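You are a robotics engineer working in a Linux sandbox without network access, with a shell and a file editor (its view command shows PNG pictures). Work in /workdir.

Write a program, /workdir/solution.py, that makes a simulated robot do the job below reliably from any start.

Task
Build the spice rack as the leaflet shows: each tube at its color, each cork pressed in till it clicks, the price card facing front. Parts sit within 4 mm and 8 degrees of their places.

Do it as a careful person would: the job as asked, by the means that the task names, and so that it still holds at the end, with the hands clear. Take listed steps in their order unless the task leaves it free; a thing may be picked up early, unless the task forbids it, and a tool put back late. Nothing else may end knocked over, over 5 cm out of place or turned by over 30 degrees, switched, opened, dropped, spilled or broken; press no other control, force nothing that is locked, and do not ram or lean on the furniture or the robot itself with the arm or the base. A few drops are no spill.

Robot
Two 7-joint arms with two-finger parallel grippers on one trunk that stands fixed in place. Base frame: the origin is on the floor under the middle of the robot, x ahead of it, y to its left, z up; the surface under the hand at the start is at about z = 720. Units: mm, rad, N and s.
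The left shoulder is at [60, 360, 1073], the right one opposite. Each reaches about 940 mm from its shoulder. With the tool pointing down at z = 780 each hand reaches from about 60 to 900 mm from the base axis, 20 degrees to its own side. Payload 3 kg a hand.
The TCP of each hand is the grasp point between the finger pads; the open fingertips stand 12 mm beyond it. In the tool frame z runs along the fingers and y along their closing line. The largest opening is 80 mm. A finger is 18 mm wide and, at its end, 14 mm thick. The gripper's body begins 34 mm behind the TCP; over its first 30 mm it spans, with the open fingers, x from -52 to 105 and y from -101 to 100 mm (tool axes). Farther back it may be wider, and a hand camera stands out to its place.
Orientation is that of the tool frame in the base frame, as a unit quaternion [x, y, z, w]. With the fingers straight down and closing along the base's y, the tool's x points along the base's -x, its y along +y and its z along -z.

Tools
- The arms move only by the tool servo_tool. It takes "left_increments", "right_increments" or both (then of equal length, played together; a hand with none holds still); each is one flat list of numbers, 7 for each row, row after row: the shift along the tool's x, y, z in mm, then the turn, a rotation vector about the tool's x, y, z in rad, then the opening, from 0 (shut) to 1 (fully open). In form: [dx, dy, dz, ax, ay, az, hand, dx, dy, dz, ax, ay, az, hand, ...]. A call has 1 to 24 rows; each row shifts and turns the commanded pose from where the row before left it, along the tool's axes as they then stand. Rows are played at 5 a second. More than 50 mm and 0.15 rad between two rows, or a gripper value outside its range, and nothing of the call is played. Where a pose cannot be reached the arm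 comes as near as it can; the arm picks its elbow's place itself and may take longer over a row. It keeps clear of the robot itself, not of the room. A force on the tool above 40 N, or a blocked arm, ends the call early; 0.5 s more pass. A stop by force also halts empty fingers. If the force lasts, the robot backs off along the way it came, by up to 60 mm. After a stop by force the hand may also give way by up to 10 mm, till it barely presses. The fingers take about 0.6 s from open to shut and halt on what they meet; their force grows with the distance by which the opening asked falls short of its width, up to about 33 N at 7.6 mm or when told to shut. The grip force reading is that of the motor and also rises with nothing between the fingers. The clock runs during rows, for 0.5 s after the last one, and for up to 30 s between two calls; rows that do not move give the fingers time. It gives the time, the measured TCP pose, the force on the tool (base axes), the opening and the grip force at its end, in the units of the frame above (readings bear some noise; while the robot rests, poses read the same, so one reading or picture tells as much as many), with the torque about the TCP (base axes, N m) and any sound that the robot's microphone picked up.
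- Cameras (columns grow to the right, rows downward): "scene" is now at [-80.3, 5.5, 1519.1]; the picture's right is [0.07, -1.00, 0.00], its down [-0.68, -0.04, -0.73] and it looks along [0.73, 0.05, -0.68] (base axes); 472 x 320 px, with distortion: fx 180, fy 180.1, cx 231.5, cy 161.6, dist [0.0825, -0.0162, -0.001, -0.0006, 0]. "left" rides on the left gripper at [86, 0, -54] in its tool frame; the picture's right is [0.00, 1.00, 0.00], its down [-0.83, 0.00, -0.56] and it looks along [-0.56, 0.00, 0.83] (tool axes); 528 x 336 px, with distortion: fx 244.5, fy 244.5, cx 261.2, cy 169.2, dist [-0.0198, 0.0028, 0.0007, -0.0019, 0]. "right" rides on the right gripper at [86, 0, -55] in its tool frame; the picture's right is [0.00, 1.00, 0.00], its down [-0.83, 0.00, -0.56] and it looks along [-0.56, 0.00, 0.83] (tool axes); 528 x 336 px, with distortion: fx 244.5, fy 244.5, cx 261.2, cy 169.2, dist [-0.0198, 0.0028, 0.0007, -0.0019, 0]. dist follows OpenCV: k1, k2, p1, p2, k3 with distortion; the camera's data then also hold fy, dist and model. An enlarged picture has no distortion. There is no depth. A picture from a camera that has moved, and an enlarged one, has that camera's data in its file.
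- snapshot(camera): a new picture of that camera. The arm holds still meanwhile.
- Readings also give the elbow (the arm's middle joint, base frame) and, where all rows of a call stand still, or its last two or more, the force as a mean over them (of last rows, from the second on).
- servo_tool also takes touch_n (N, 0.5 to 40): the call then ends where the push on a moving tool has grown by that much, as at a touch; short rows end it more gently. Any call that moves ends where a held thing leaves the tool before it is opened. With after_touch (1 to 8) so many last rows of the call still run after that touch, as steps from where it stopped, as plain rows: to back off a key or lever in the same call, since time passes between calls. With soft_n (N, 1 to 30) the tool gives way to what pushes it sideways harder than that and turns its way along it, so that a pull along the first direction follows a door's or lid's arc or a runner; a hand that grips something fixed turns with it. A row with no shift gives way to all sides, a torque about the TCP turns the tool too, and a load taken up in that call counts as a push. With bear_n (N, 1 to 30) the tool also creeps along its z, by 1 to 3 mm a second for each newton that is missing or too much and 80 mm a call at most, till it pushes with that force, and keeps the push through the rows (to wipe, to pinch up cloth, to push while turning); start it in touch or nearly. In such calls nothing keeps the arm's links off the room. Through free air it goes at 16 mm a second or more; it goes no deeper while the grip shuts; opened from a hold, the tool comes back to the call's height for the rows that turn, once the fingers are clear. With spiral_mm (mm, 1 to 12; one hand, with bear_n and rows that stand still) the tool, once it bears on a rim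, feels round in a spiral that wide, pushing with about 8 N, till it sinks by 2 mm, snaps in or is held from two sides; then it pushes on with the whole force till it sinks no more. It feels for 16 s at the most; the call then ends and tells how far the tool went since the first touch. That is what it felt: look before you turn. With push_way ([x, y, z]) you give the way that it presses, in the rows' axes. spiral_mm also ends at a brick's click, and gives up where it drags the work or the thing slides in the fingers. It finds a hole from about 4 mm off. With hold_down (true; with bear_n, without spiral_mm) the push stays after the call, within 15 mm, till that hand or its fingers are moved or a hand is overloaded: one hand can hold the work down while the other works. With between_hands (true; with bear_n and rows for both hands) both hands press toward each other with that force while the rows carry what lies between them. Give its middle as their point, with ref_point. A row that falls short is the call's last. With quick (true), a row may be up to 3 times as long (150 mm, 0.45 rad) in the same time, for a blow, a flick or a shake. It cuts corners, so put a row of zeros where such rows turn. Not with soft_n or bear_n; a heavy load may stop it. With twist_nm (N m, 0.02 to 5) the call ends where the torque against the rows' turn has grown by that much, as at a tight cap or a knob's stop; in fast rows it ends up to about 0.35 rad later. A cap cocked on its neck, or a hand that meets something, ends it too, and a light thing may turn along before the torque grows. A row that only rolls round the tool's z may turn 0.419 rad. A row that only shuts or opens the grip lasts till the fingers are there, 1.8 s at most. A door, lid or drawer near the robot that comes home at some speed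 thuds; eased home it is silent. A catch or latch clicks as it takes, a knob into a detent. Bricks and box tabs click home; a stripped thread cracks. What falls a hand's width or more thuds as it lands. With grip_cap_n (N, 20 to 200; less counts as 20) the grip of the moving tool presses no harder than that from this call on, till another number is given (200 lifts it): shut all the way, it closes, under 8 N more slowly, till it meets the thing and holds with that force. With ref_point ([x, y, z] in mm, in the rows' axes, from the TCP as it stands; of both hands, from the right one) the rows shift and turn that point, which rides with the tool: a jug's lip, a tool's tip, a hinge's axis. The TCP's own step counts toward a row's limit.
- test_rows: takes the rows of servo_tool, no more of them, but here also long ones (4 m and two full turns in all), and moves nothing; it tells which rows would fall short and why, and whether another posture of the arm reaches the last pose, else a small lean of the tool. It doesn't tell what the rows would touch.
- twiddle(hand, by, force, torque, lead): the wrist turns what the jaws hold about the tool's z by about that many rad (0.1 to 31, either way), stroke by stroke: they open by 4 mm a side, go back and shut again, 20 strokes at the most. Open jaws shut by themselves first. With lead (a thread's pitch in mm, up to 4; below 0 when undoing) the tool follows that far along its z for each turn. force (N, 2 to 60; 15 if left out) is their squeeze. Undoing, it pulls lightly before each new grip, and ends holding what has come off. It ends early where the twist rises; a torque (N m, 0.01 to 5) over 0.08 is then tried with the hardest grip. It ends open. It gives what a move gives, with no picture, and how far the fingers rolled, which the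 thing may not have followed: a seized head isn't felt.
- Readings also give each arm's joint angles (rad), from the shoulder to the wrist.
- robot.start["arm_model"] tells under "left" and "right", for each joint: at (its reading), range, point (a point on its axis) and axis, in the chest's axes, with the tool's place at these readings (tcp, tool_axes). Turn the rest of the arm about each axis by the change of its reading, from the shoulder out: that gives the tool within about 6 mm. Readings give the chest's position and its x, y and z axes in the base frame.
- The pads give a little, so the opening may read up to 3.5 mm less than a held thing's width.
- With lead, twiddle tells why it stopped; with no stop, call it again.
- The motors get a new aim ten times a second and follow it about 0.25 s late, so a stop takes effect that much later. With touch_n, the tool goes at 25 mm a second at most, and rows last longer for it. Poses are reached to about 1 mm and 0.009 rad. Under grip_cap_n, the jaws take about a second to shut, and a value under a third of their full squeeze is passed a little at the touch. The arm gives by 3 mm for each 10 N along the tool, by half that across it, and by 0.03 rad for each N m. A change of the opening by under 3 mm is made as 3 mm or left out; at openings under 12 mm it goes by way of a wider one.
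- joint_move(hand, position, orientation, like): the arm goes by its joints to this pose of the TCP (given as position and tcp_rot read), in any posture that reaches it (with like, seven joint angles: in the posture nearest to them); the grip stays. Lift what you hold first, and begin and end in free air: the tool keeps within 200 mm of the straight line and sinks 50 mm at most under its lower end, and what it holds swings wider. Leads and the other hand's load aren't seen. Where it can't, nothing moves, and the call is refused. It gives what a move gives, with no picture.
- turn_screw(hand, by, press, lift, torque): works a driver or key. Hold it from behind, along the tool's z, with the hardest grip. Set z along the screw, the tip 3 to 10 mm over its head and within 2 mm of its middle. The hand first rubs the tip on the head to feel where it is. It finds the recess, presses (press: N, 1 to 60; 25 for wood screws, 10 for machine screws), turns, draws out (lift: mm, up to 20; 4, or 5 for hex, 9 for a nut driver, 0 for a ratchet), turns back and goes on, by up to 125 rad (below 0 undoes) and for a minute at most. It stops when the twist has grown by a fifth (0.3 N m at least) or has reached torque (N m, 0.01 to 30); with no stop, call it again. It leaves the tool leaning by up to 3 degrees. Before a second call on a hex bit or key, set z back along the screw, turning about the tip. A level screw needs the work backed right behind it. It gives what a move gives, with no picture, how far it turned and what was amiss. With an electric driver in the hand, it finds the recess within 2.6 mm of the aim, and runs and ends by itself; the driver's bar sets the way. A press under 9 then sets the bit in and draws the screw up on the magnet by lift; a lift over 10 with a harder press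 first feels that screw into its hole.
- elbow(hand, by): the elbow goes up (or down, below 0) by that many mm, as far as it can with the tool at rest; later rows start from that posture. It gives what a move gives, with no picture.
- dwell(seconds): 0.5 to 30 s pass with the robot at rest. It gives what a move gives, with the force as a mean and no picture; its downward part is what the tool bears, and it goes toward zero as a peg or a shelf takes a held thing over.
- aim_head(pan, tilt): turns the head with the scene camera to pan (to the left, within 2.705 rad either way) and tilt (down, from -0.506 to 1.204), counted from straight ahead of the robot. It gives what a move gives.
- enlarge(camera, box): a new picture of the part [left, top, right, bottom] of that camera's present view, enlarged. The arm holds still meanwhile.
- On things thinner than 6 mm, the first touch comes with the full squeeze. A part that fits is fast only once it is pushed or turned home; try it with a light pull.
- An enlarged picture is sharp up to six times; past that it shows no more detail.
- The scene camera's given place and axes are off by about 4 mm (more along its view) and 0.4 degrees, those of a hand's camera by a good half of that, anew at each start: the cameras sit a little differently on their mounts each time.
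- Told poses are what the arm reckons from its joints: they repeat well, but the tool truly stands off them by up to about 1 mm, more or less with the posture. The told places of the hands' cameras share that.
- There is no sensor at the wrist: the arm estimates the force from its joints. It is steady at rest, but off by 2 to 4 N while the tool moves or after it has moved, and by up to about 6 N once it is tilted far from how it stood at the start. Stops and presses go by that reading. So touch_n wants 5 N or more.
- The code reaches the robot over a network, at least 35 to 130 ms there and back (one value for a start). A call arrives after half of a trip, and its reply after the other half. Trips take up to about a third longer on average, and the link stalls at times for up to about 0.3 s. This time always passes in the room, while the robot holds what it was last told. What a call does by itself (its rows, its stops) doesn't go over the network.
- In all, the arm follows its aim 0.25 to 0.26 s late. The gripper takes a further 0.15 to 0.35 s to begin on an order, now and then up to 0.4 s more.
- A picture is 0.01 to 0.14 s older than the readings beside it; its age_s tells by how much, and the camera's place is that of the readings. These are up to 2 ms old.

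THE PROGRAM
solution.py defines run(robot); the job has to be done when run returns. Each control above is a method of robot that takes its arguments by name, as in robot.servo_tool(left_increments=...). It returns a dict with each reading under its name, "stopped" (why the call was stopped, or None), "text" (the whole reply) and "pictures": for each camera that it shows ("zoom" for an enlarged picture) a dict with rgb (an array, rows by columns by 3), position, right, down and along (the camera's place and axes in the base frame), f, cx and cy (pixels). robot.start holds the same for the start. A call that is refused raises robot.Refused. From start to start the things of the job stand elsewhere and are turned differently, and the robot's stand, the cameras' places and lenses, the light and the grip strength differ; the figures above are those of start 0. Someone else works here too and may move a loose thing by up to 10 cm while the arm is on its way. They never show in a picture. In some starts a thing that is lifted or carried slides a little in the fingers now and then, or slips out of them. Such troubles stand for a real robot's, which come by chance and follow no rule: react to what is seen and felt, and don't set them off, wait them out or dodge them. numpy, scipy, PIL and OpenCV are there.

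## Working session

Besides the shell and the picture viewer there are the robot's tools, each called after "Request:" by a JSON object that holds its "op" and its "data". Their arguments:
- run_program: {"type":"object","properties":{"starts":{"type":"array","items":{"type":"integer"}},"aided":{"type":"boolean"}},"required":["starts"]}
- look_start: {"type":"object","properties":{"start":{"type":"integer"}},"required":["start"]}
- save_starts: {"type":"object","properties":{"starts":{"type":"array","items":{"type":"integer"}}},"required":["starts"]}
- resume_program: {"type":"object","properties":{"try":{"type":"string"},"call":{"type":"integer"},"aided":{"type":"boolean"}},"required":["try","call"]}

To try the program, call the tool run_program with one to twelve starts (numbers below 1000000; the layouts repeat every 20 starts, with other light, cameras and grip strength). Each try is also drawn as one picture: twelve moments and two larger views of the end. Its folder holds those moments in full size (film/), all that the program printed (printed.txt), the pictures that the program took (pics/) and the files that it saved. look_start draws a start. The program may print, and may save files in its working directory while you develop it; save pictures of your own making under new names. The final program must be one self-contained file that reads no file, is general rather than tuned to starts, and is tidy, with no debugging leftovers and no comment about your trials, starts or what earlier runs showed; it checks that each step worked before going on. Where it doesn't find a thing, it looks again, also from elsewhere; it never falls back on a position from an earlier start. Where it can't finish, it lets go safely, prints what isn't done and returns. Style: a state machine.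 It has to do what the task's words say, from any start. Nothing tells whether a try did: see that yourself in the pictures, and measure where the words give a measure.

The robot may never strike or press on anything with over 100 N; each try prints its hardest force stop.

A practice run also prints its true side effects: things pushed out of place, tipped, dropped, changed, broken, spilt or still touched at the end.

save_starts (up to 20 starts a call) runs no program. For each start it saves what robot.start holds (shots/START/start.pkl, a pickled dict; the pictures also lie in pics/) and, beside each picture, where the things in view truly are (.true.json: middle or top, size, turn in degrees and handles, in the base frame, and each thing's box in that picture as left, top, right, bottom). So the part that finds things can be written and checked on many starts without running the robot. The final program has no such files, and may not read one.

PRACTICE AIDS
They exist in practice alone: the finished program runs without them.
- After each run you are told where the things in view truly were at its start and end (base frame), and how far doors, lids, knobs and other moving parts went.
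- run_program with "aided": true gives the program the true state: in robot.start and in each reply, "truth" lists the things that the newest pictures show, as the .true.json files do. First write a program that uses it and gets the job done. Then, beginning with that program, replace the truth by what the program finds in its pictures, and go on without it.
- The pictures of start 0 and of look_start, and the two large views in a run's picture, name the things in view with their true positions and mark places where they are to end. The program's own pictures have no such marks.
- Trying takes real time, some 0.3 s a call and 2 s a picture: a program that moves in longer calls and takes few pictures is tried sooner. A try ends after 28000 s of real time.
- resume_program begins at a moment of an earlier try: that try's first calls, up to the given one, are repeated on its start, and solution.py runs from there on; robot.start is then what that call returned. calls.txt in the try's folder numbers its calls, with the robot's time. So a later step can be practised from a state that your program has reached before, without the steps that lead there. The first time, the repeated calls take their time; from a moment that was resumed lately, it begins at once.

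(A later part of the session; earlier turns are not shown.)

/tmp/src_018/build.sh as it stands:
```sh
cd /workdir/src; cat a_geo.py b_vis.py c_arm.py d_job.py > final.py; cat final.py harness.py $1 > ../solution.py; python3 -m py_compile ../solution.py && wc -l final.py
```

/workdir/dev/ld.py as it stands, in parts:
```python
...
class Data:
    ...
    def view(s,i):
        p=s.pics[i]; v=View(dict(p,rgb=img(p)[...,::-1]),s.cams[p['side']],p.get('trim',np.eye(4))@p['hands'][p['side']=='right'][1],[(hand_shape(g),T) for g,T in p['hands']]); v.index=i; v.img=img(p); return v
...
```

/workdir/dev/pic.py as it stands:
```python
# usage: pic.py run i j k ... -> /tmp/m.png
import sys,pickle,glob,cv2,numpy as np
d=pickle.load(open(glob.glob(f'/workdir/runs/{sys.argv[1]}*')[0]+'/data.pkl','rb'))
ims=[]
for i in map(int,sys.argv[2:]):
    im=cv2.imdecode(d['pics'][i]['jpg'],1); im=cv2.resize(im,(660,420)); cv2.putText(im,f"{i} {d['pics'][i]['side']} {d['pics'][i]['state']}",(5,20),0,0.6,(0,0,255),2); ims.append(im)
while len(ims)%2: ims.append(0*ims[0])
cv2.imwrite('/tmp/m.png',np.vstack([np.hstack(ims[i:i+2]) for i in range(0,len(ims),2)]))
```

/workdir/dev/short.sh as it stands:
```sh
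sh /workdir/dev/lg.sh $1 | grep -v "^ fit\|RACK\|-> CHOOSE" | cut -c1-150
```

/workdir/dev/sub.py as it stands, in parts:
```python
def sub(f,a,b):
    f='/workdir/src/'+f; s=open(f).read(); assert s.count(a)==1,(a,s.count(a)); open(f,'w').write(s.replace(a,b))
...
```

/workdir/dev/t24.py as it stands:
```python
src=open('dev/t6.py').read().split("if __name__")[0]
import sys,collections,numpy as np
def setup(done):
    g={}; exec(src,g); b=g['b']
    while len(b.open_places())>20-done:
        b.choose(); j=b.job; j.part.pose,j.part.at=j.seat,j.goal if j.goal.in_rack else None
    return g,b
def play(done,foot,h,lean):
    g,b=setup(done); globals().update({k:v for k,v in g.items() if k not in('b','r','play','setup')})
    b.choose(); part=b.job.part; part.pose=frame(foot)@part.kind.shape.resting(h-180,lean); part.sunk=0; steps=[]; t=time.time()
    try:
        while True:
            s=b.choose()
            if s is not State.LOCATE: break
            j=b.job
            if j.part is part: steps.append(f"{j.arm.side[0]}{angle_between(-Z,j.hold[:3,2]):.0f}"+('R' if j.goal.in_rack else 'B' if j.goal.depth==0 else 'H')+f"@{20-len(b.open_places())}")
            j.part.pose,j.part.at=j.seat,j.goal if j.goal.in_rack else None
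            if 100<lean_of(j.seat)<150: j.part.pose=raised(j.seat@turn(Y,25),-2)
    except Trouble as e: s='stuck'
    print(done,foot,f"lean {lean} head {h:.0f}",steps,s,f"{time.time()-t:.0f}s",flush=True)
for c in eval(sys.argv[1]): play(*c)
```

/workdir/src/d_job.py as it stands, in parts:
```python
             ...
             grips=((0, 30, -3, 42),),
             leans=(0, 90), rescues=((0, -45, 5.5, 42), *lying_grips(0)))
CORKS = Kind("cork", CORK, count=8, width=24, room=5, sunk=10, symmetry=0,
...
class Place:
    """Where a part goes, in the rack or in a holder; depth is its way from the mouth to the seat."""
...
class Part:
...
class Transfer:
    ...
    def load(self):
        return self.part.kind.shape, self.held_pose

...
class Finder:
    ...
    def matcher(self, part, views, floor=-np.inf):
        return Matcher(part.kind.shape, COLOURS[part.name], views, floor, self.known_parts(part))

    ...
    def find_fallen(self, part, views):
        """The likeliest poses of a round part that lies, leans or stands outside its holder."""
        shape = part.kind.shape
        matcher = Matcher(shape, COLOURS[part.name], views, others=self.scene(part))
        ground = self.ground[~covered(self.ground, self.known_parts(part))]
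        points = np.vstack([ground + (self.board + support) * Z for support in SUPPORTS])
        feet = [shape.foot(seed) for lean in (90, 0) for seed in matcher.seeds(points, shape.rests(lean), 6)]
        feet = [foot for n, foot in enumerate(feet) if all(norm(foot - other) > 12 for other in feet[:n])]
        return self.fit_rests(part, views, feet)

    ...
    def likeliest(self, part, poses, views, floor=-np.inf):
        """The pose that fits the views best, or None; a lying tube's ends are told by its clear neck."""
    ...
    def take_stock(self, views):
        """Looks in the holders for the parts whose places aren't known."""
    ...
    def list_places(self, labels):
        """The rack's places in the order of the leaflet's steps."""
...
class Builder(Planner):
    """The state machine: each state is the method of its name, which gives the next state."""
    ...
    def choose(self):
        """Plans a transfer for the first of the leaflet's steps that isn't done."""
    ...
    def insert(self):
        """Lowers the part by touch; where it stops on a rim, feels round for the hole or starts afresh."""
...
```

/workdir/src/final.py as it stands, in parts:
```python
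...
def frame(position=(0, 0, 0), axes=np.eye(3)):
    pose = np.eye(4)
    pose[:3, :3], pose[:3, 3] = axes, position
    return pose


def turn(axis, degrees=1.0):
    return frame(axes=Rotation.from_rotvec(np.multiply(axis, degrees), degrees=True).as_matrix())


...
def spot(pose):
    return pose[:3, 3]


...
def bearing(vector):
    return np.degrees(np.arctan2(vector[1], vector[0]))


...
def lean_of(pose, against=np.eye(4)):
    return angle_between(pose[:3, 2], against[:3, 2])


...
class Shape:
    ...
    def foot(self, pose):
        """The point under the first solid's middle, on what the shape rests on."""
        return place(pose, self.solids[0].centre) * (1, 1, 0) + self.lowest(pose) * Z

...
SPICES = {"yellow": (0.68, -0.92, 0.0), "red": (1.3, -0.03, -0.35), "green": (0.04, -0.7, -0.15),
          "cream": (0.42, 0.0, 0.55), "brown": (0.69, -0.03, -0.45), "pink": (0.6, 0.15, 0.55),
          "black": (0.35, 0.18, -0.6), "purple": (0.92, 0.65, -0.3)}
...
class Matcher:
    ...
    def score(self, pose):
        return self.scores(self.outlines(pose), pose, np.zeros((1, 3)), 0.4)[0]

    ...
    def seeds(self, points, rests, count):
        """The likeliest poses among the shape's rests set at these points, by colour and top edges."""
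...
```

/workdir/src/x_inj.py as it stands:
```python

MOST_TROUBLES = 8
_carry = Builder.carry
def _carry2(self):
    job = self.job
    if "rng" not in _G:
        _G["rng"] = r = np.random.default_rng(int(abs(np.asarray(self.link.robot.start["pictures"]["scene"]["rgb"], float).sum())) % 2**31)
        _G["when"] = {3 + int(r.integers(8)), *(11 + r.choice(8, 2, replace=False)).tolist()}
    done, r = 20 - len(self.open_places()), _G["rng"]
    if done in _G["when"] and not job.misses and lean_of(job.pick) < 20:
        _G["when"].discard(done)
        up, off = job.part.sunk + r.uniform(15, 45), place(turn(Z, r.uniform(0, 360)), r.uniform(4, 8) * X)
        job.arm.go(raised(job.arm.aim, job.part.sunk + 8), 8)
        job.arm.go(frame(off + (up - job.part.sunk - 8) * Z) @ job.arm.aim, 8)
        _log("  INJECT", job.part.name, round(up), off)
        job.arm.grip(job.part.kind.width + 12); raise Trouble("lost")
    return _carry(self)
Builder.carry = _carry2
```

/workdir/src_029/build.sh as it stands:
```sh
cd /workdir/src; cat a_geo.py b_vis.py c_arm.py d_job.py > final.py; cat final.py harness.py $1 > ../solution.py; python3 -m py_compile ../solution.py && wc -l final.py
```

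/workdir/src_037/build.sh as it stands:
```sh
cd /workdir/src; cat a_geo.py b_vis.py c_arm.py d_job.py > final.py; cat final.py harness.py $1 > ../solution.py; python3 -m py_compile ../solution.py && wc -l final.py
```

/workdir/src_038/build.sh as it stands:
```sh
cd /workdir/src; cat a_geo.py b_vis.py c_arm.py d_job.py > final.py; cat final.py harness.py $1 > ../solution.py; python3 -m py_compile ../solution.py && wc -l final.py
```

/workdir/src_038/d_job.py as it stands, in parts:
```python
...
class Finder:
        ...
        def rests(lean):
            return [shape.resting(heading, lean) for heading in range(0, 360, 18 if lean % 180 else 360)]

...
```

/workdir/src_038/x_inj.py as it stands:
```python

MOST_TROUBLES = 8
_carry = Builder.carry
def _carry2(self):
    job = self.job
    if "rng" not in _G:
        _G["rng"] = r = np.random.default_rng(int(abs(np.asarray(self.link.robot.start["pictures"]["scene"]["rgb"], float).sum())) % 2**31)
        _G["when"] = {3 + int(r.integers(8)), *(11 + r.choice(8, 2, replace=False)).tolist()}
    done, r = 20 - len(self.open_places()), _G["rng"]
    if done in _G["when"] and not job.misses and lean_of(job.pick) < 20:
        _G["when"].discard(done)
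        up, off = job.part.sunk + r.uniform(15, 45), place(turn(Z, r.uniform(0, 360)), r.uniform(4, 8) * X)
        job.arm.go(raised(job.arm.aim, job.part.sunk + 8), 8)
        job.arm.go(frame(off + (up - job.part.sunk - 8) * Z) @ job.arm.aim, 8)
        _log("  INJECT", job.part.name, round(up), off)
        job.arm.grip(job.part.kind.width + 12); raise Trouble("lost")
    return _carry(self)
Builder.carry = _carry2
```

```bash
cd /workdir && (timeout 570 python3 dev/t24.py "[(13,(815.7,-203.6,736),28,46),(13,(809,-255.6,735),136,46),(13,(744,-258.6,734),180,46)]" & timeout 570 python3 dev/t24.py "[(13,(815.7,-203.6,736),-90,46),(13,(809,-255.6,735),90,46),(13,(744,-258.6,734),-40,46)]" & timeout 570 python3 dev/t24.py "[(4,(802,346,754),20,90),(4,(802,346,754),100,90),(4,(802,346,754),-80,90),(4,(862,245,729),-79,112)]" & wait); nproc; grep -n "STRAY" runs/039_start40/log.txt runs/039_start45/log.txt | cut -c1-170 | head
```

```text
13 (815.7, -203.6, 736) lean 46 head 28 ['r45R@13'] State.INSPECT 0s
13 (815.7, -203.6, 736) lean 46 head -90 ['r70B@13', 'l45R@13'] State.INSPECT 1s
13 (809, -255.6, 735) lean 46 head 136 ['r45R@13'] State.INSPECT 0s
13 (744, -258.6, 734) lean 46 head 180 ['r45R@13'] State.INSPECT 0s
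13 (809, -255.6, 735) lean 46 head 90 ['r45R@13'] State.INSPECT 0s
13 (744, -258.6, 734) lean 46 head -40 ['r45R@13'] State.INSPECT 0s
4 (802, 346, 754) lean 90 head 20 ['l90B@9', 'l45H@9', 'l30R@9'] State.INSPECT 23s
4 (802, 346, 754) lean 90 head 100 ['l90B@8', 'l45H@8', 'l30R@8'] State.INSPECT 17s
4 (802, 346, 754) lean 90 head -80 ['l90B@8', 'l45H@8', 'l30R@8'] State.INSPECT 17s
4 (862, 245, 729) lean 112 head -79 [] stuck 20s
2
runs/039_start40/log.txt:180:  STRAY pink [854.  381.2 764.2] lean 89 head 93 true [854.0, 382.0, 766.0] yaw -176.0 tilt 90 err [ 0.  -0.8 -1.8]
runs/039_start40/log.txt:214:  STRAY pink [802.  346.  764.9] lean 88 head 95 true [802.0, 346.0, 766.0] yaw -175.0 tilt 90 err [ 0.  -0.  -1.1]
runs/039_start45/log.txt:136:  STRAY green [861.4 243.9 760.1] lean 108 head -79 true [862.0, 245.0, 758.0] yaw 119.0 tilt 112 err [-0.6 -1.1  2.1]
runs/039_start45/log.txt:225:  STRAY green [860.5 241.8 765.3] lean 103 head -80 true [862.0, 245.0, 758.0] yaw 119.0 tilt 112 err [-1.5 -3.2  7.3]
runs/039_start45/log.txt:244:  STRAY green [862.3 244.7 756.8] lean 111 head -78 true [862.0, 245.0, 758.0] yaw 119.0 tilt 112 err [ 0.3 -0.3 -1.2]
runs/039_start45/log.txt:263:  STRAY green [860.4 241.8 764.5] lean 103 head -80 true [862.0, 245.0, 758.0] yaw 119.0 tilt 112 err [-1.6 -3.2  6.5]
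runs/039_start45/log.txt:282:  STRAY green [861.3 241.1 763.3] lean 102 head -81 true [862.0, 245.0, 758.0] yaw 119.0 tilt 112 err [-0.7 -3.9  5.3]
runs/039_start45/log.txt:301:  STRAY green [860.3 241.8 765.1] lean 103 head -81 true [862.0, 245.0, 758.0] yaw 119.0 tilt 112 err [-1.7 -3.2  7.1]
runs/039_start45/log.txt:320:  STRAY green [861.7 243.7 758.5] lean 109 head -79 true [862.0, 245.0, 758.0] yaw 119.0 tilt 112 err [-0.3 -1.3  0.5]
```

```bash
cd /workdir && sh src/build.sh x_inj.py
```

```text
1612 final.py
```

Request:
{"op": "run_program", "data": {"starts": [40,41,43,44], "aided": true}}

```text
start 40: the program ran to its end; ended at 1387 s after 714 calls; force stops 0; side effects: none; picture: runs/040_start40/film.png
truly, at the start (base frame, mm): dark rack end middle [672.0, 305.0, 767.0], turned -90.0 degrees; dark rack end middle [672.0, 375.0, 767.0], turned -90.0 degrees; holed rack rail middle [677.0, 70.0, 745.0], turned -90.0 degrees; yellow turmeric tube middle [857.0, 393.0, 779.0], turned -90.0 degrees; red paprika tube middle [767.0, 341.0, 779.0], turned -90.0 degrees; green matcha tube middle [857.0, 289.0, 779.0], turned -90.0 degrees; cream garlic tube middle [767.0, 445.0, 779.0], turned -90.0 degrees; brown cacao tube middle [767.0, 289.0, 779.0], turned -90.0 degrees; pink rock salt tube middle [857.0, 341.0, 779.0], turned -90.0 degrees; black nigella tube middle [767.0, 393.0, 779.0], turned -90.0 degrees; purple beet tube middle [857.0, 445.0, 779.0], turned -90.0 degrees; spice price card middle [667.0, -175.0, 754.0], turned -90.0 degrees; cork stopper middle [747.0, -155.0, 744.0], turned 90.0 degrees; cork stopper middle [747.0, -207.0, 744.0], turned 90.0 degrees; cork stopper middle [747.0, -259.0, 744.0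], turned 90.0 degrees; cork stopper middle [747.0, -311.0, 744.0], turned 90.0 degrees
truly, at the end (base frame, mm): dark rack end middle [825.0, -83.0, 772.0], turned -90.0 degrees; dark rack end middle [825.0, 222.0, 772.0], turned -90.0 degrees; holed rack rail middle [826.0, 70.0, 801.0], turned -90.0 degrees; yellow turmeric tube middle [824.0, 190.0, 785.0], turned -146.0 degrees; red paprika tube middle [825.0, 155.0, 785.0], turned -142.0 degrees; green matcha tube middle [824.0, 121.0, 785.0], turned -136.0 degrees; cream garlic tube middle [825.0, 86.0, 785.0], turned -152.0 degrees; brown cacao tube middle [824.0, 52.0, 785.0], turned -141.0 degrees; pink rock salt tube middle [825.0, 18.0, 785.0], turned 121.0 degrees; black nigella tube middle [825.0, -16.0, 785.0], turned -149.0 degrees; purple beet tube middle [825.0, -50.0, 785.0], turned -151.0 degrees; spice price card middle [782.0, 70.0, 760.0], turned -90.0 degrees; cork stopper middle [824.0, 190.0, 837.0], turned 65.0 degrees; cork stopper middle [825.0, 121.0, 837.0], turned 87.0 degrees; cork stopper middle [825.0, 52.0, 837.0], turned 135.0 degrees; cork stopper middle [825.0, -50.0, 837.0], turned 134.0 degrees
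carry: lost
carry: lost
carry: lost
the rack is built

start 41: the program ran to its end; ended at 1093 s after 619 calls; force stops 0; side effects: none; picture: runs/040_start41/film.png
truly, at the start (base frame, mm): dark rack end middle [672.0, 305.0, 767.0], turned -90.0 degrees; dark rack end middle [672.0, 375.0, 767.0], turned -90.0 degrees; holed rack rail middle [677.0, 70.0, 745.0], turned -90.0 degrees; yellow turmeric tube middle [857.0, 393.0, 779.0], turned -90.0 degrees; red paprika tube middle [767.0, 341.0, 779.0], turned -90.0 degrees; green matcha tube middle [857.0, 289.0, 779.0], turned -90.0 degrees; cream garlic tube middle [767.0, 445.0, 779.0], turned -90.0 degrees; brown cacao tube middle [767.0, 289.0, 779.0], turned -90.0 degrees; pink rock salt tube middle [857.0, 341.0, 779.0], turned -90.0 degrees; black nigella tube middle [767.0, 393.0, 779.0], turned -90.0 degrees; purple beet tube middle [857.0, 445.0, 779.0], turned -90.0 degrees; spice price card middle [667.0, -175.0, 754.0], turned -90.0 degrees; cork stopper middle [747.0, -155.0, 744.0], turned 90.0 degrees; cork stopper middle [747.0, -207.0, 744.0], turned 90.0 degrees; cork stopper middle [747.0, -259.0, 744.0], turned 90.0 degrees; cork stopper middle [747.0, -311.0, 744.0], turned 90.0 degrees
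truly, at the end (base frame, mm): dark rack end middle [825.0, -82.0, 772.0], turned -90.0 degrees; dark rack end middle [824.0, 222.0, 772.0], turned -90.0 degrees; holed rack rail middle [825.0, 70.0, 801.0], turned -90.0 degrees; yellow turmeric tube middle [824.0, 190.0, 785.0], turned -146.0 degrees; red paprika tube middle [823.0, 156.0, 785.0], turned -143.0 degrees; green matcha tube middle [824.0, 122.0, 785.0], turned -137.0 degrees; cream garlic tube middle [824.0, 86.0, 785.0], turned -154.0 degrees; brown cacao tube middle [825.0, 52.0, 785.0], turned -139.0 degrees; pink rock salt tube middle [823.0, 18.0, 785.0], turned -125.0 degrees; black nigella tube middle [824.0, -16.0, 785.0], turned -157.0 degrees; purple beet tube middle [824.0, -50.0, 785.0], turned -152.0 degrees; spice price card middle [782.0, 71.0, 760.0], turned -90.0 degrees; cork stopper middle [824.0, 190.0, 837.0], turned 64.0 degrees; cork stopper middle [824.0, 122.0, 837.0], turned 78.0 degrees; cork stopper middle [823.0, 18.0, 837.0], turned 136.0 degrees; cork stopper middle [824.0, -16.0, 837.0], turned 138.0 degrees
carry: lost
carry: lost
carry: lost
the rack is built

start 43: the program ran to its end; ended at 958 s after 423 calls; force stops 0; side effects: none; picture: runs/040_start43/film.png
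truly, at the start (base frame, mm): dark rack end middle [672.0, 305.0, 767.0], turned -90.0 degrees; dark rack end middle [672.0, 375.0, 767.0], turned -90.0 degrees; holed rack rail middle [677.0, 70.0, 745.0], turned -90.0 degrees; yellow turmeric tube middle [857.0, 393.0, 779.0], turned -90.0 degrees; red paprika tube middle [767.0, 341.0, 779.0], turned -90.0 degrees; green matcha tube middle [857.0, 289.0, 779.0], turned -90.0 degrees; cream garlic tube middle [767.0, 445.0, 779.0], turned -90.0 degrees; brown cacao tube middle [767.0, 289.0, 779.0], turned -90.0 degrees; pink rock salt tube middle [857.0, 341.0, 779.0], turned -90.0 degrees; black nigella tube middle [767.0, 393.0, 779.0], turned -90.0 degrees; purple beet tube middle [857.0, 445.0, 779.0], turned -90.0 degrees; spice price card middle [667.0, -175.0, 754.0], turned -90.0 degrees; cork stopper middle [747.0, -155.0, 744.0], turned 90.0 degrees; cork stopper middle [747.0, -207.0, 744.0], turned 90.0 degrees; cork stopper middle [747.0, -259.0, 744.0], turned 90.0 degrees; cork stopper middle [747.0, -311.0, 744.0], turned 90.0 degrees
truly, at the end (base frame, mm): dark rack end middle [824.0, -82.0, 772.0], turned -90.0 degrees; dark rack end middle [824.0, 223.0, 772.0], turned -90.0 degrees; holed rack rail middle [823.0, 70.0, 801.0], turned -90.0 degrees; yellow turmeric tube middle [824.0, 190.0, 785.0], turned -148.0 degrees; red paprika tube middle [824.0, 156.0, 785.0], turned -143.0 degrees; green matcha tube middle [823.0, 122.0, 785.0], turned -137.0 degrees; cream garlic tube middle [772.0, 431.0, 792.0], turned -78.0 degrees; brown cacao tube middle [823.0, 53.0, 785.0], turned -139.0 degrees; pink rock salt tube middle [823.0, 20.0, 785.0], turned -144.0 degrees; black nigella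 tube middle [766.0, 394.0, 779.0], turned -88.0 degrees; purple beet tube middle [857.0, 445.0, 779.0], turned -90.0 degrees; spice price card middle [667.0, -175.0, 754.0], turned -90.0 degrees; cork stopper middle [747.0, -155.0, 744.0], turned 90.0 degrees; cork stopper middle [747.0, -207.0, 744.0], turned 90.0 degrees; cork stopper middle [747.0, -259.0, 744.0], turned 90.0 degrees; cork stopper middle [747.0, -311.0, 744.0], turned 90.0 degrees
carry: lost
grasp: the left hand does not reach [763. 388. 850.]
grasp: the fingers met something at the tube
grasp: the fingers met something at the tube
grasp: the fingers met something at the tube
grasp: the fingers met something at the tube
grasp: the fingers met something at the tube
grasp: the fingers met something at the tube
not done: cream, black, purple, cork, cork, cork, cork, cork, cork, cork, cork, card

start 44: the program ran to its end; ended at 1124 s after 479 calls; force stops 0; side effects: none; picture: runs/040_start44/film.png
truly, at the start (base frame, mm): dark rack end middle [672.0, 305.0, 767.0], turned -90.0 degrees; dark rack end middle [672.0, 375.0, 767.0], turned -90.0 degrees; holed rack rail middle [677.0, 70.0, 745.0], turned -90.0 degrees; yellow turmeric tube middle [857.0, 393.0, 779.0], turned -90.0 degrees; red paprika tube middle [767.0, 341.0, 779.0], turned -90.0 degrees; green matcha tube middle [857.0, 289.0, 779.0], turned -90.0 degrees; cream garlic tube middle [767.0, 445.0, 779.0], turned -90.0 degrees; brown cacao tube middle [767.0, 289.0, 779.0], turned -90.0 degrees; pink rock salt tube middle [857.0, 341.0, 779.0], turned -90.0 degrees; black nigella tube middle [767.0, 393.0, 779.0], turned -90.0 degrees; purple beet tube middle [857.0, 445.0, 779.0], turned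 -90.0 degrees; spice price card middle [667.0, -175.0, 754.0], turned -90.0 degrees; cork stopper middle [747.0, -155.0, 744.0], turned 90.0 degrees; cork stopper middle [747.0, -207.0, 744.0], turned 90.0 degrees; cork stopper middle [747.0, -259.0, 744.0], turned 90.0 degrees; cork stopper middle [747.0, -311.0, 744.0], turned 90.0 degrees
truly, at the end (base frame, mm): dark rack end middle [825.0, -81.0, 772.0], turned -90.0 degrees; dark rack end middle [824.0, 222.0, 772.0], turned -90.0 degrees; holed rack rail middle [824.0, 71.0, 801.0], turned -90.0 degrees; yellow turmeric tube middle [937.0, 392.0, 738.0], turned -97.0 degrees; red paprika tube middle [824.0, 156.0, 785.0], turned -143.0 degrees; green matcha tube middle [825.0, 122.0, 785.0], turned -140.0 degrees; cream garlic tube middle [825.0, 87.0, 785.0], turned -151.0 degrees; brown cacao tube middle [824.0, 54.0, 785.0], turned -140.0 degrees; pink rock salt tube middle [824.0, 19.0, 785.0], turned -144.0 degrees; black nigella tube middle [824.0, -15.0, 785.0], turned -148.0 degrees; purple beet tube middle [823.0, -48.0, 785.0], turned -151.0 degrees; spice price card middle [667.0, -175.0, 754.0], turned -90.0 degrees; cork stopper middle [747.0, -155.0, 744.0], turned 90.0 degrees; cork stopper middle [747.0, -207.0, 744.0], turned 90.0 degrees; cork stopper middle [747.0, -259.0, 744.0], turned 90.0 degrees; cork stopper middle [747.0, -311.0, 744.0], turned 90.0 degrees
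carry: lost
choose: no tube is in sight and within reach
choose: no tube is in sight and within reach
choose: no tube is in sight and within reach
choose: no tube is in sight and within reach
choose: no tube is in sight and within reach
choose: no tube is in sight and within reach
choose: no tube is in sight and within reach
not done: yellow, cork, cork, cork, cork, cork, cork, cork, cork, card
```

```bash
cd /workdir; python3 dev/sm.py 040 2>/dev/null | cut -c1-330; grep -h "STRAY" runs/040_start43/log.txt runs/040_start44/log.txt | cut -c1-170
```

```text
040_start40
endl y-82 #29: h(-2,19,40) spiral[-0.4,-0.4,0.3] in-0.1 
pinkl y19 #210: INJECT pink 53 [ 3.  -4.8  0. ] RACK1.1 search -> CHOOSE call 241 
pinkl y120 #264: h(2,10,110) in1.1 BAD RACK0.1 search -> CHOOSE call 308 
pinkl y70 #308: h(-2,4,70) in1.4 BAD RACK0.5 search -> CHOOSE call 346 
corkr y18 #565: INJECT cork 38 [ 0.7 -6.5  0. ] RACK0.6 search -> CHOOSE call 597 
corkr y-16 #616: INJECT cork 38 [6.4 1.4 0. ] RACK0.1 search -> CHOOSE call 648 
cardr y69 #686: #696 UNWIND right [0.204, -0.199, -0.136 h(-12,15,45) in0.7 end 1385.6 calls 714
040_start41
pinkl y19 #203: INJECT pink 53 [2.8 3.3 0. ] RACK0.5 search -> CHOOSE call 234 
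corkr y87 #416: INJECT cork 50 [-5.  -4.3  0. ] RACK0.3 search -> CHOOSE call 454 
corkr y53 #475: INJECT cork 48 [-6.3  1.2  0. ] RACK0.5 search -> CHOOSE call 507 
cardr y71 #590: #600 UNWIND right [0.209, -0.201, -0.141 h(-8,14,43) in0.7 end 1091.7 calls 619
040_start43
creaml y87 #161: INJECT cream 42 [0.7 4.9 0. ] RACK0.1 search -> CHOOSE call 193 
blackl y-15 #237: TROUBLE grasp the left hand does not reach [763. 388. 850.] call 243 RACK0.1 search -> CHOOSE call 270 
blackl y-15 #270: TROUBLE grasp the fingers met something at the tube call 276 RACK0.2 search -> CHOOSE call 299 
blackl y-15 #299: TROUBLE grasp the fingers met something at the tube call 305 RACK0.2 search -> CHOOSE call 327 
blackl y-15 #327: TROUBLE grasp the fingers met something at the tube call 333 RACK0.2 search -> CHOOSE call 355 
blackl y-15 #355: TROUBLE grasp the fingers met something at the tube call 361 RACK0.0 search -> CHOOSE call 387 
blackl y-15 #387: TROUBLE grasp the fingers met something at the tube call 393 RACK0.1 search -> CHOOSE call 415 
creaml y87 #415: TROUBLE grasp the fingers met something at the tube call 421 end 958.0 calls 423
040_start44
yellowl y190 #87: INJECT yellow 45 [-3.  3.  0.] RACK0.1 search -> CHOOSE call 120 
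yellowl y190 #280: RACK0.3 search -> CHOOSE call 309 TROUBLE choose no tube is in sight and within reach call 309 RACK0.5 search -> CHOOSE call 327 TROUBLE choose no tube is in sight and within reach call 327 RACK0.1 search -> CHOOSE call 345 
yellowl y190 #345: TROUBLE choose no tube is in sight and within reach call 349 RACK0.1 search -> CHOOSE call 369 TROUBLE choose no tube is in sight and within reach call 369 RACK0.4 search -> CHOOSE call 391 TROUBLE choose no tube is in sight and within reach call 391 RACK0.5 search -> CHOOSE call 409 TROUBLE choose no tube is 
yellowl y190 #427: RACK0.2 search -> CHOOSE call 451 
yellowl y190 #451: RACK0.5 search -> CHOOSE call 479 TROUBLE choose no tube is in sight and within reach call 479 end 1123.7 calls 479
  STRAY cream MISSING
  STRAY cream MISSING
  STRAY cream MISSING
  STRAY cream MISSING
  STRAY cream MISSING
  STRAY cream MISSING
  STRAY black [586.4 323.1 745.3] lean 99 head 93 true [766.0, 394.0, 779.0] yaw -88.0 tilt 0 err [-179.6  -70.9  -33.7]
  STRAY yellow [896.7 392.7 755.3] lean 77 head -179 true [937.0, 392.0, 738.0] yaw -97.0 tilt 98 err [-40.3   0.7  17.3]
  STRAY yellow [934.6 389.3 750.2] lean 99 head -10 true [937.0, 392.0, 738.0] yaw -97.0 tilt 98 err [-2.4 -2.7 12.2]
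  STRAY yellow [912.  392.5 751.9] lean 103 head -1 true [937.0, 392.0, 738.0] yaw -97.0 tilt 98 err [-25.    0.5  13.9]
  STRAY yellow [897.2 392.8 757.6] lean 82 head -180 true [937.0, 392.0, 738.0] yaw -97.0 tilt 98 err [-39.8   0.8  19.6]
  STRAY yellow MISSING
  STRAY yellow [912.4 393.1 754.5] lean 99 head 0 true [937.0, 392.0, 738.0] yaw -97.0 tilt 98 err [-24.6   1.1  16.5]
  STRAY yellow [913.1 393.7 752.4] lean 100 head 0 true [937.0, 392.0, 738.0] yaw -97.0 tilt 98 err [-23.9   1.7  14.4]
  STRAY yellow [897.6 393.1 754.5] lean 83 head -179 true [937.0, 392.0, 738.0] yaw -97.0 tilt 98 err [-39.4   1.1  16.5]
  STRAY yellow [897.7 394.9 753. ] lean 80 head -177 true [937.0, 392.0, 738.0] yaw -97.0 tilt 98 err [-39.3   2.9  15. ]
  STRAY yellow [911.2 392.3 754.8] lean 101 head 1 true [937.0, 392.0, 738.0] yaw -97.0 tilt 98 err [-25.8   0.3  16.8]
```

```bash
cd /workdir && grep -n -A22 "INJECT cream" runs/040_start43/log.txt | cut -c1-190; python3 - <<'EOF'
import pickle
d=pickle.load(open('/workdir/runs/040_start43/data.pkl','rb'))
print([(i,p['side'][0],p['state']) for i,p in enumerate(d['pics']) if p['state'] in('search','locate')][:40])
for p in d['pics'][45:62]:
    print([(t['centre'],t['yaw'],t['tilt']) for t in (p['truth'] or []) if 'cream' in t['name']],end=' ')
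EOF
```

```text
133:  INJECT cream 42 [0.7 4.9 0. ]
134-  recover -> CHOOSE call 173
135-  fit56 BASE v[52, 53, 54, 55, 56, 57, 58, 59] s=0.54/0.98 at [812.2  70.2 737.7] d [-1.8 -0.6  0. ] [0. 0. 0.]  1.2s
136-  fit57 BASE v[52, 53, 54, 55, 56, 57, 58, 59] s=0.33/0.99 at [812.2  74.2 737.7] d [ -1.9 -20.5   0. ] [ 0.  0. -0.]  0.3s
137-  fit58 BASE v[52, 53, 54, 55, 56, 57, 58, 59] s=0.31/0.88 at [812.2 103.1 737.7] d [-1.9 -3.7  0. ] [ 0.  0. -0.]  0.3s
138-  fit59 BASE v[52, 53, 54, 55, 56, 57, 58, 59] s=0.36/0.97 at [812.2  67.3 737.7] d [-1.9 20.5  0. ] [ 0.  0. -0.]  0.3s
139-  fit60 BASE v[52, 53, 54, 55, 56, 57, 58, 59] s=0.31/0.88 at [812.2  38.4 737.7] d [-1.9  3.6  0. ] [ 0.  0. -0.]  0.3s
140-  RACK moved 0.1 to [812.2  70.2 737.7] 
141-  fit61 TUBE v[52, 53, 54, 55, 56, 57, 58, 59] s=0.22/0.09 at [824.   88.6 781.4] d [-0.2  1.5 -8.3] [-1.1 -0.6 -0. ]  0.5s
142-  fit62 TUBE v[52, 53, 54, 55, 56, 57, 58, 59] s=0.57/0.00 at [779.   74.3 735. ] d [-1.7  0.1 -0. ] [-0.2  0.5  0. ]  0.5s
143-  fit63 TUBE v[52, 53, 54, 55, 56, 57, 58, 59] s=0.28/0.84 at [771.5 407.6 797. ] d [ 0.5 -0.1 -1.7] [0. 0. 0.]  0.2s
144-  fit64 TUBE v[52, 53, 54, 55, 56, 57, 58, 59] s=0.27/0.73 at [767.4 412.2 785.6] d [0.3 0.5 0.9] [0. 0. 0.]  0.2s
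145-  fit65 TUBE v[52, 53, 54, 55, 56, 57, 58, 59] s=0.58/0.00 at [779.   89.9 734.7] d [-2.  -0.1  0.7] [0.1 0.7 0. ]  0.5s
146-  fit66 TUBE v[52, 53, 54, 55, 56, 57, 58, 59] s=0.28/0.71 at [768.7 408.1 791.8] d [-4.4 -2.7  6.1] [0. 0. 0.]  0.2s
147-  fit67 TUBE v[52, 53, 54, 55, 56, 57, 58, 59] s=0.27/0.76 at [769.  411.3 788.5] d [-4.1 -1.5  3.8] [0. 0. 0.]  0.2s
148-  fit68 TUBE v[52, 53, 54, 55, 56, 57, 58, 59] s=0.13/0.02 at [771.5 385.6 749.6] d [3.9 1.6 4.7] [-5.8  7.9 -0. ]  0.5s
149-  fit69 TUBE v[52, 53, 54, 55, 56, 57, 58, 59] s=0.12/0.02 at [786.5 400.6 728.7] d [-5.  -0.5 -1.2] [-1.5  1.7 -0. ]  0.4s
150-  STRAY cream MISSING
151-  search -> CHOOSE call 193
152-== brown left -> [824.2  53.2 784.7] from [767.1 289.  778.3] grip 30 call 193 t335
153-  fit70 TUBE v[60] s=0.48/0.61 at [766.9 289.3 778.3] d [-0.2  0.2  0. ] [ 0.  0. -0.] true [767.0, 289.0, 779.0] yaw -90.0 tilt 0 err [-0.1  0.3 -0.7] 0.2s
154-    #198 t369 l {'touch_n': 10} [764.1, 289.8, 819.9] F[1.3, -1.0, 1.1] gap 38.4 []
155-    #199 t371 l {'grip_cap_n': 200} [764.1, 289.8, 820.0] F[1.3, -1.0, 1.2] gap 21.3 []
[(15, 'l', 'locate'), (21, 'l', 'locate'), (27, 'l', 'locate'), (33, 'l', 'locate'), (39, 'l', 'locate'), (45, 'l', 'locate'), (51, 'l', 'locate'), (52, 'l', 'search'), (53, 'l', 'search'), (54, 'l', 'search'), (55, 'l', 'search'), (56, 'r', 'search'), (57, 'r', 'search'), (58, 'r', 'search'), (59, 'r', 'search'), (60, 'l', 'locate'), (66, 'l', 'locate'), (72, 'l', 'locate'), (73, 'l', 'search'), (74, 'l', 'search'), (75, 'l', 'search'), (76, 'l', 'search'), (77, 'r', 'search'), (78, 'r', 'search'), (79, 'r', 'search'), (80, 'r', 'search'), (81, 'l', 'locate'), (82, 'r', 'locate'), (83, 'l', 'search'), (84, 'l', 'search'), (85, 'l', 'search'), (86, 'l', 'search'), (87, 'r', 'search'),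 (88, 'r', 'search'), (89, 'r', 'search'), (90, 'r', 'search'), (91, 'l', 'locate'), (92, 'r', 'locate'), (93, 'l', 'search'), (94, 'l', 'search')]
[([767.0, 445.0, 779.0], -90.0, 0)] [([767.0, 445.0, 779.0], -90.0, 0)] [([767.0, 445.0, 779.0], -90.0, 0)] [([767.0, 445.0, 779.0], -90.0, 0)] [([767.0, 445.0, 779.0], -90.0, 0)] [([767.0, 445.0, 779.0], -90.0, 0)] [([767.0, 445.0, 779.0], -90.0, 0)] [([768.0, 428.0, 793.0], -87.0, 25)] [([768.0, 428.0, 793.0], -87.0, 25)] [([768.0, 428.0, 793.0], -87.0, 25)] [([768.0, 428.0, 793.0], -87.0, 25)] [([768.0, 428.0, 793.0], -87.0, 25)] [([768.0, 428.0, 793.0], -87.0, 25)] [([768.0, 428.0, 793.0], -87.0, 25)] [([768.0, 428.0, 793.0], -87.0, 25)] [([768.0, 428.0, 793.0], -87.0, 25)] [([768.0, 428.0, 793.0], -87.0, 25)] 
```

```bash
cd /workdir && python3 dev/pic.py 040_start43 52 53 81 82
```

```text
(no output)
```

View /tmp/m.png

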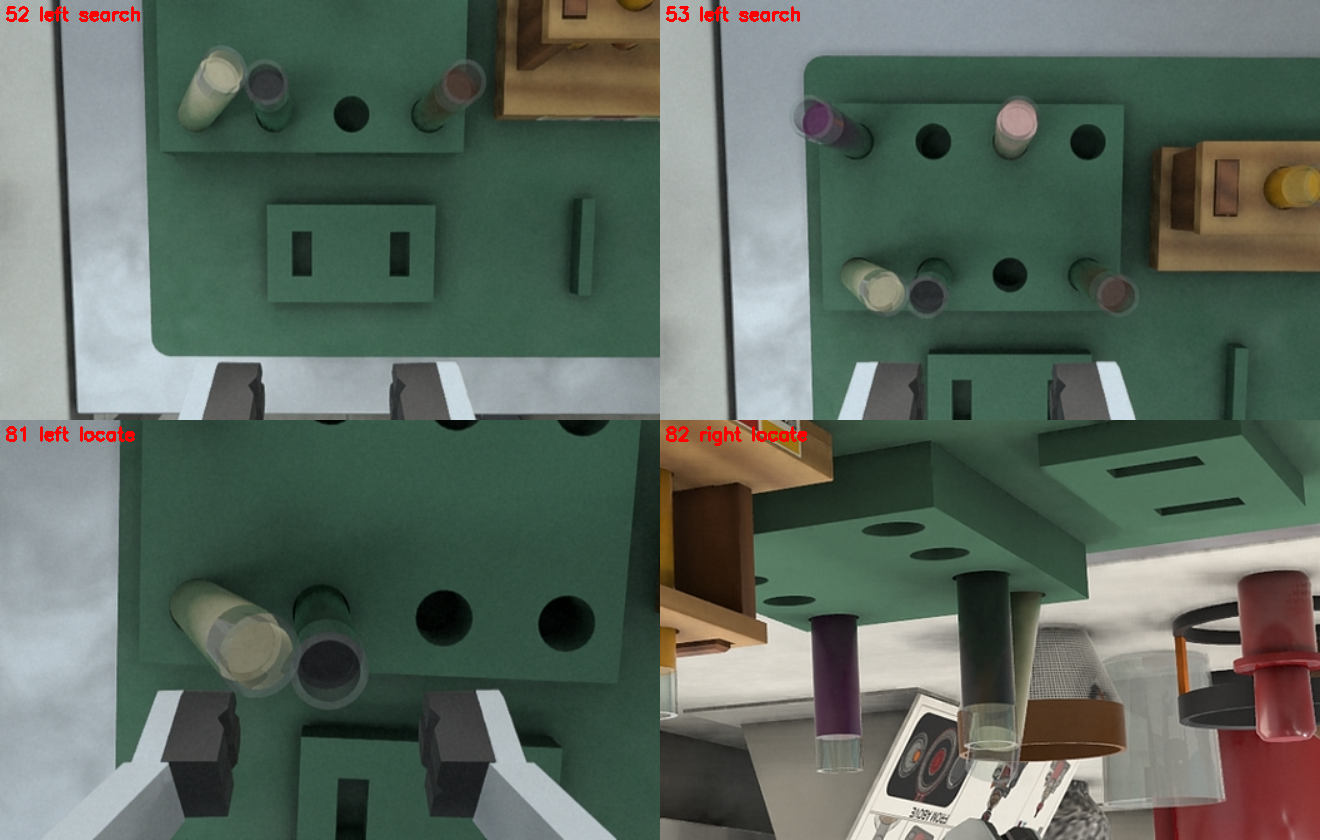

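```bash
cd /workdir && cat > /tmp/e4.py <<'EOF'
import sys; sys.path.insert(0,'/workdir/dev')
from sub import *
sub('d_job.py','leans=(0, 90), rescues','leans=(0, 28, 90), rescues')
sub('d_job.py','''        feet = [shape.foot(seed) for lean in (90, 0) for seed in matcher.seeds(points, shape.rests(lean), 6)]
''','''        feet = [shape.foot(seed) for lean in part.kind.leans
                for seed in matcher.seeds(points, shape.rests(lean), 5)]
''')
EOF
python3 /tmp/e4.py; sh src/build.sh
cat > dev/t33.py <<'EOF'
# offline search replay: t33.py run first_view done name
exec(open('dev/ld.py').read())
import re
class R: pass
def build(run,ats,gone=()):
    D=Data(run); r=R(); r.start=pickle.load(open('shots/0/start.pkl','rb')); b=Builder(r)
    text=open(D.dir+'/log.txt').read()
    b.base=D.base; b.places=b.list_places(list(SPICES)); b.parts=[Part(e.name,e.kind) for e in b.places]
    b.ground=np.array([(x,y,0) for x in np.arange(610,935,4.) for y in np.arange(-375,515,4.)])
    rows=re.findall(r"  part \w+ \[(.*?)\] \[(.*?)\]",text)
    for i,(p,goal,(xyz,rot)) in enumerate(zip(b.parts,b.places,rows)):
        home=frame([float(v) for v in xyz.split()])@turn([float(v) for v in rot.split()])
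        b.holders.append(Place(p.kind.name,p.kind,home,p.kind.sunk,False))
        if i in ats: p.pose,p.at,p.sunk=goal.pose,goal,goal.depth
        elif i not in gone: p.pose,p.sunk=home,p.kind.sunk
    return D,b
if __name__=='__main__':
  for run,v0,done in eval(sys.argv[1]):
    D,b=build(run,range(done),[done]); views=[D.view(i) for i in range(v0,v0+8)]; part=b.parts[done]; t=time.time()
    b.take_stock(views)
    if part.pose is None:
        poses=b.find_fallen(part,views)
        for p in poses: print('   ',spot(p),f"lean {lean_of(p):.0f} head {bearing(p[:3,2]):.0f} {b.matcher(part,views).score(p):.2f}")
        part.pose=b.likeliest(part,poses,views); part.sunk=0
    print(run,part.name,None if part.pose is None else (spot(part.pose),round(lean_of(part.pose))),f"{time.time()-t:.0f}s")
    if part.pose is not None:
        t=time.time(); b.choose(); j=b.job; print('  plan',j.part.name,j.arm.side,spot(j.pick),'->',spot(j.seat),f"grip {lean_of(j.hold,turn(X,180)):.0f} {time.time()-t:.0f}s")
EOF
python3 dev/t33.py "[('040_start43',52,6),('040_start43',73,6)]"
```

```text
1613 final.py
    [768.26 425.76 797.23] lean 25 head -84 0.62
    [768.25 425.85 797.42] lean 25 head -84 0.61
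    [768.14 425.11 798.59] lean 25 head -85 0.61
    [767.99 427.7  793.15] lean 25 head -86 0.63
    [767.99 427.77 792.98] lean 25 head -86 0.62
    [767.7  431.09 785.93] lean 25 head -85 0.55
    [772.06 425.26 793.71] lean 23 head -98 0.53
    [772.61 425.23 793.33] lean 23 head -99 0.52
040_start43 cream (array([767.99, 427.7 , 793.15]), 25) 35s
  plan cream left [767.99 427.7  793.15] -> [857.4 289.2 778.3] grip 45 0s
    [769.86 428.15 792.1 ] lean 25 head -84 0.62
    [769.86 428.18 792.03] lean 25 head -84 0.62
    [769.86 428.18 792.04] lean 25 head -84 0.62
    [769.86 428.15 792.1 ] lean 25 head -84 0.62
    [768.26 425.72 794.98] lean 23 head -71 0.52
    [769.85 428.14 792.12] lean 25 head -84 0.62
    [769.84 428.19 792.02] lean 25 head -84 0.62
    [768.19 425.44 795.4 ] lean 23 head -72 0.53
040_start43 cream (array([769.85, 428.14, 792.12]), 25) 33s
  plan cream left [769.85 428.14 792.12] -> [857.4 289.2 778.3] grip 45 0s
```

```bash
cd /workdir && echo '{"run":"040_start43","done":6,"until":11,"search":true}' > res.json && sh src/build.sh x_res.py; grep -h -B14 "STRAY" runs/040_start4[01]/log.txt runs/038_start110/log.txt runs/039_start4[34]/log.txt | grep -E "STRAY|RACK|v\[[0-9]+, [0-9]+, [0-9]+" | awk '/STRAY/{print last, $0} /v\[/{last=$3}' | cut -c1-150
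```

```text
1613 final.py
v[64,   STRAY pink [856.  379.3 765.4] lean 95 head 91 true [856.0, 380.0, 766.0] yaw 1.0 tilt 90 err [-0.  -0.7 -0.6]
v[82,   STRAY pink [674.6 122.7 739.2] lean 88 head -0 true [674.0, 123.0, 740.0] yaw -89.0 tilt 90 err [ 0.6 -0.3 -0.8]
v[94,   STRAY pink [669.9  67.7 739.3] lean 90 head 180 true [669.0, 68.0, 740.0] yaw 90.0 tilt 90 err [ 0.9 -0.3 -0.7]
v[73,   STRAY pink [859.6 302.8 762.7] lean 93 head 99 
v[87,   STRAY pink [662.1 120.3 738.9] lean 91 head 180 
v[101,   STRAY pink [670.7  69.1 740.2] lean 90 head -180 
v[52,   STRAY cream MISSING
v[73,   STRAY cream MISSING
v[82,   STRAY cream MISSING
v[102,   STRAY cream [802.  416.9 765.4] lean 93 head -63 true [802.0, 415.0, 766.0] yaw -154.0 tilt 90 err [-0.   1.9 -0.6]
v[114,   STRAY cream [671.1  62.7 739. ] lean 90 head 180 true [670.0, 63.0, 740.0] yaw 90.0 tilt 90 err [ 1.1 -0.3 -1. ]
v[176,   STRAY cork [ 808.3 -254.9  741. ] lean 0 head 0 true [747.0, -311.0, 744.0] yaw 90.0 tilt 0 err [61.3 56.1 -3. ]
v[190,   STRAY cork MISSING
v[206,   STRAY cork MISSING
v[104,   STRAY cork [ 751.4 -200.5  754. ] lean 0 head 0 true [751.0, -201.0, 754.0] yaw 90.0 tilt 0 err [ 0.4  0.5 -0. ]
v[126,   STRAY cork [ 743.6 -260.2  741.7] lean 0 head 0 true [747.0, -259.0, 749.0] yaw 83.0 tilt 47 err [-3.4 -1.2 -7.3]
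v[140,   STRAY cork [722.   16.3 740.4] lean 180 head 180 true [722.0, 16.0, 741.0] yaw 129.0 tilt 180 err [ 0.   0.3 -0.6]
v[152,   STRAY cork [661.3 121.2 740.8] lean 63 head -0 true [661.0, 120.0, 741.0] yaw -95.0 tilt 63 err [ 0.3  1.2 -0.2]
```

Request:
{"op": "resume_program", "data": {"try": "040_start43", "call": 173, "aided": true}}

```text
start 43: the program ran to its end; ended at 620 s after 179 calls; force stops 0; side effects: none; picture: runs/041_start43/film.png
truly, at the start (base frame, mm): dark rack end middle [672.0, 305.0, 767.0], turned -90.0 degrees; dark rack end middle [672.0, 375.0, 767.0], turned -90.0 degrees; holed rack rail middle [677.0, 70.0, 745.0], turned -90.0 degrees; yellow turmeric tube middle [857.0, 393.0, 779.0], turned -90.0 degrees; red paprika tube middle [767.0, 341.0, 779.0], turned -90.0 degrees; green matcha tube middle [857.0, 289.0, 779.0], turned -90.0 degrees; cream garlic tube middle [767.0, 445.0, 779.0], turned -90.0 degrees; brown cacao tube middle [767.0, 289.0, 779.0], turned -90.0 degrees; pink rock salt tube middle [857.0, 341.0, 779.0], turned -90.0 degrees; black nigella tube middle [767.0, 393.0, 779.0], turned -90.0 degrees; purple beet tube middle [857.0, 445.0, 779.0], turned -90.0 degrees; spice price card middle [667.0, -175.0, 754.0], turned -90.0 degrees; cork stopper middle [747.0, -155.0, 744.0], turned 90.0 degrees; cork stopper middle [747.0, -207.0, 744.0], turned 90.0 degrees; cork stopper middle [747.0, -259.0, 744.0], turned 90.0 degrees; cork stopper middle [747.0, -311.0, 744.0], turned 90.0 degrees
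truly, at the end (base frame, mm): dark rack end middle [824.0, -82.0, 772.0], turned -90.0 degrees; dark rack end middle [824.0, 223.0, 772.0], turned -90.0 degrees; holed rack rail middle [824.0, 70.0, 801.0], turned -90.0 degrees; yellow turmeric tube middle [824.0, 190.0, 785.0], turned -148.0 degrees; red paprika tube middle [824.0, 156.0, 785.0], turned -143.0 degrees; green matcha tube middle [823.0, 122.0, 785.0], turned -137.0 degrees; cream garlic tube middle [824.0, 88.0, 785.0], turned -83.0 degrees; brown cacao tube middle [824.0, 53.0, 785.0], turned -139.0 degrees; pink rock salt tube middle [824.0, 20.0, 785.0], turned -142.0 degrees; black nigella tube middle [823.0, -14.0, 785.0], turned -146.0 degrees; purple beet tube middle [824.0, -48.0, 785.0], turned -152.0 degrees; spice price card middle [667.0, -175.0, 754.0], turned -90.0 degrees; cork stopper middle [747.0, -155.0, 744.0], turned 90.0 degrees; cork stopper middle [747.0, -207.0, 744.0], turned 90.0 degrees; cork stopper middle [747.0, -259.0, 744.0], turned 90.0 degrees; cork stopper middle [747.0, -311.0, 744.0], turned 90.0 degrees
not done: cork, cork, cork, cork, cork, cork, cork, cork, card
```

```bash
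cd /workdir && python3 dev/sm.py 041 -a 2>/dev/null | cut -c1-200; (python3 dev/t33.py "[('040_start40',64,8),('038_start110',73,8)]" | grep -v "^   " & python3 dev/t33.py "[('039_start43',102,6)]" | grep -v "^   " ; wait)
```

```text
041_start43
RACK0.1 search -> CHOOSE call 20 
creaml y289 #20: h(18,22,45) spiral[1.0,0.0,-1.0] MISS30.7 h(27,32,45) in0.6 
creaml y87 #54: h(-18,37,30) in-1.2 
brownl y53 #80: h(-19,39,30) in-0.8 
pinkl y19 #104: h(-19,38,30) in-0.7 
blackl y-15 #126: h(-19,39,30) in-1.0 
purplel y-49 #150: h(-18,38,30) in0.3 end 619.9 calls 177
039_start43 cream (array([801.97, 416.96, 765.32]), 93) 28s
  plan brown left [767.2 289.  778.3] -> [826.48  53.27 784.39] grip 30 3s
040_start40 pink (array([855.9 , 379.19, 765.76]), 95) 29s
  plan black left [767.1 393.1 778.1] -> [824.53 -16.19 784.38] grip 30 3s
038_start110 pink (array([862.02, 287.84, 761.59]), 86) 26s
  plan pink left [862.02 287.84 761.59] -> [669.6   69.6  739.18] grip 90 0s
```

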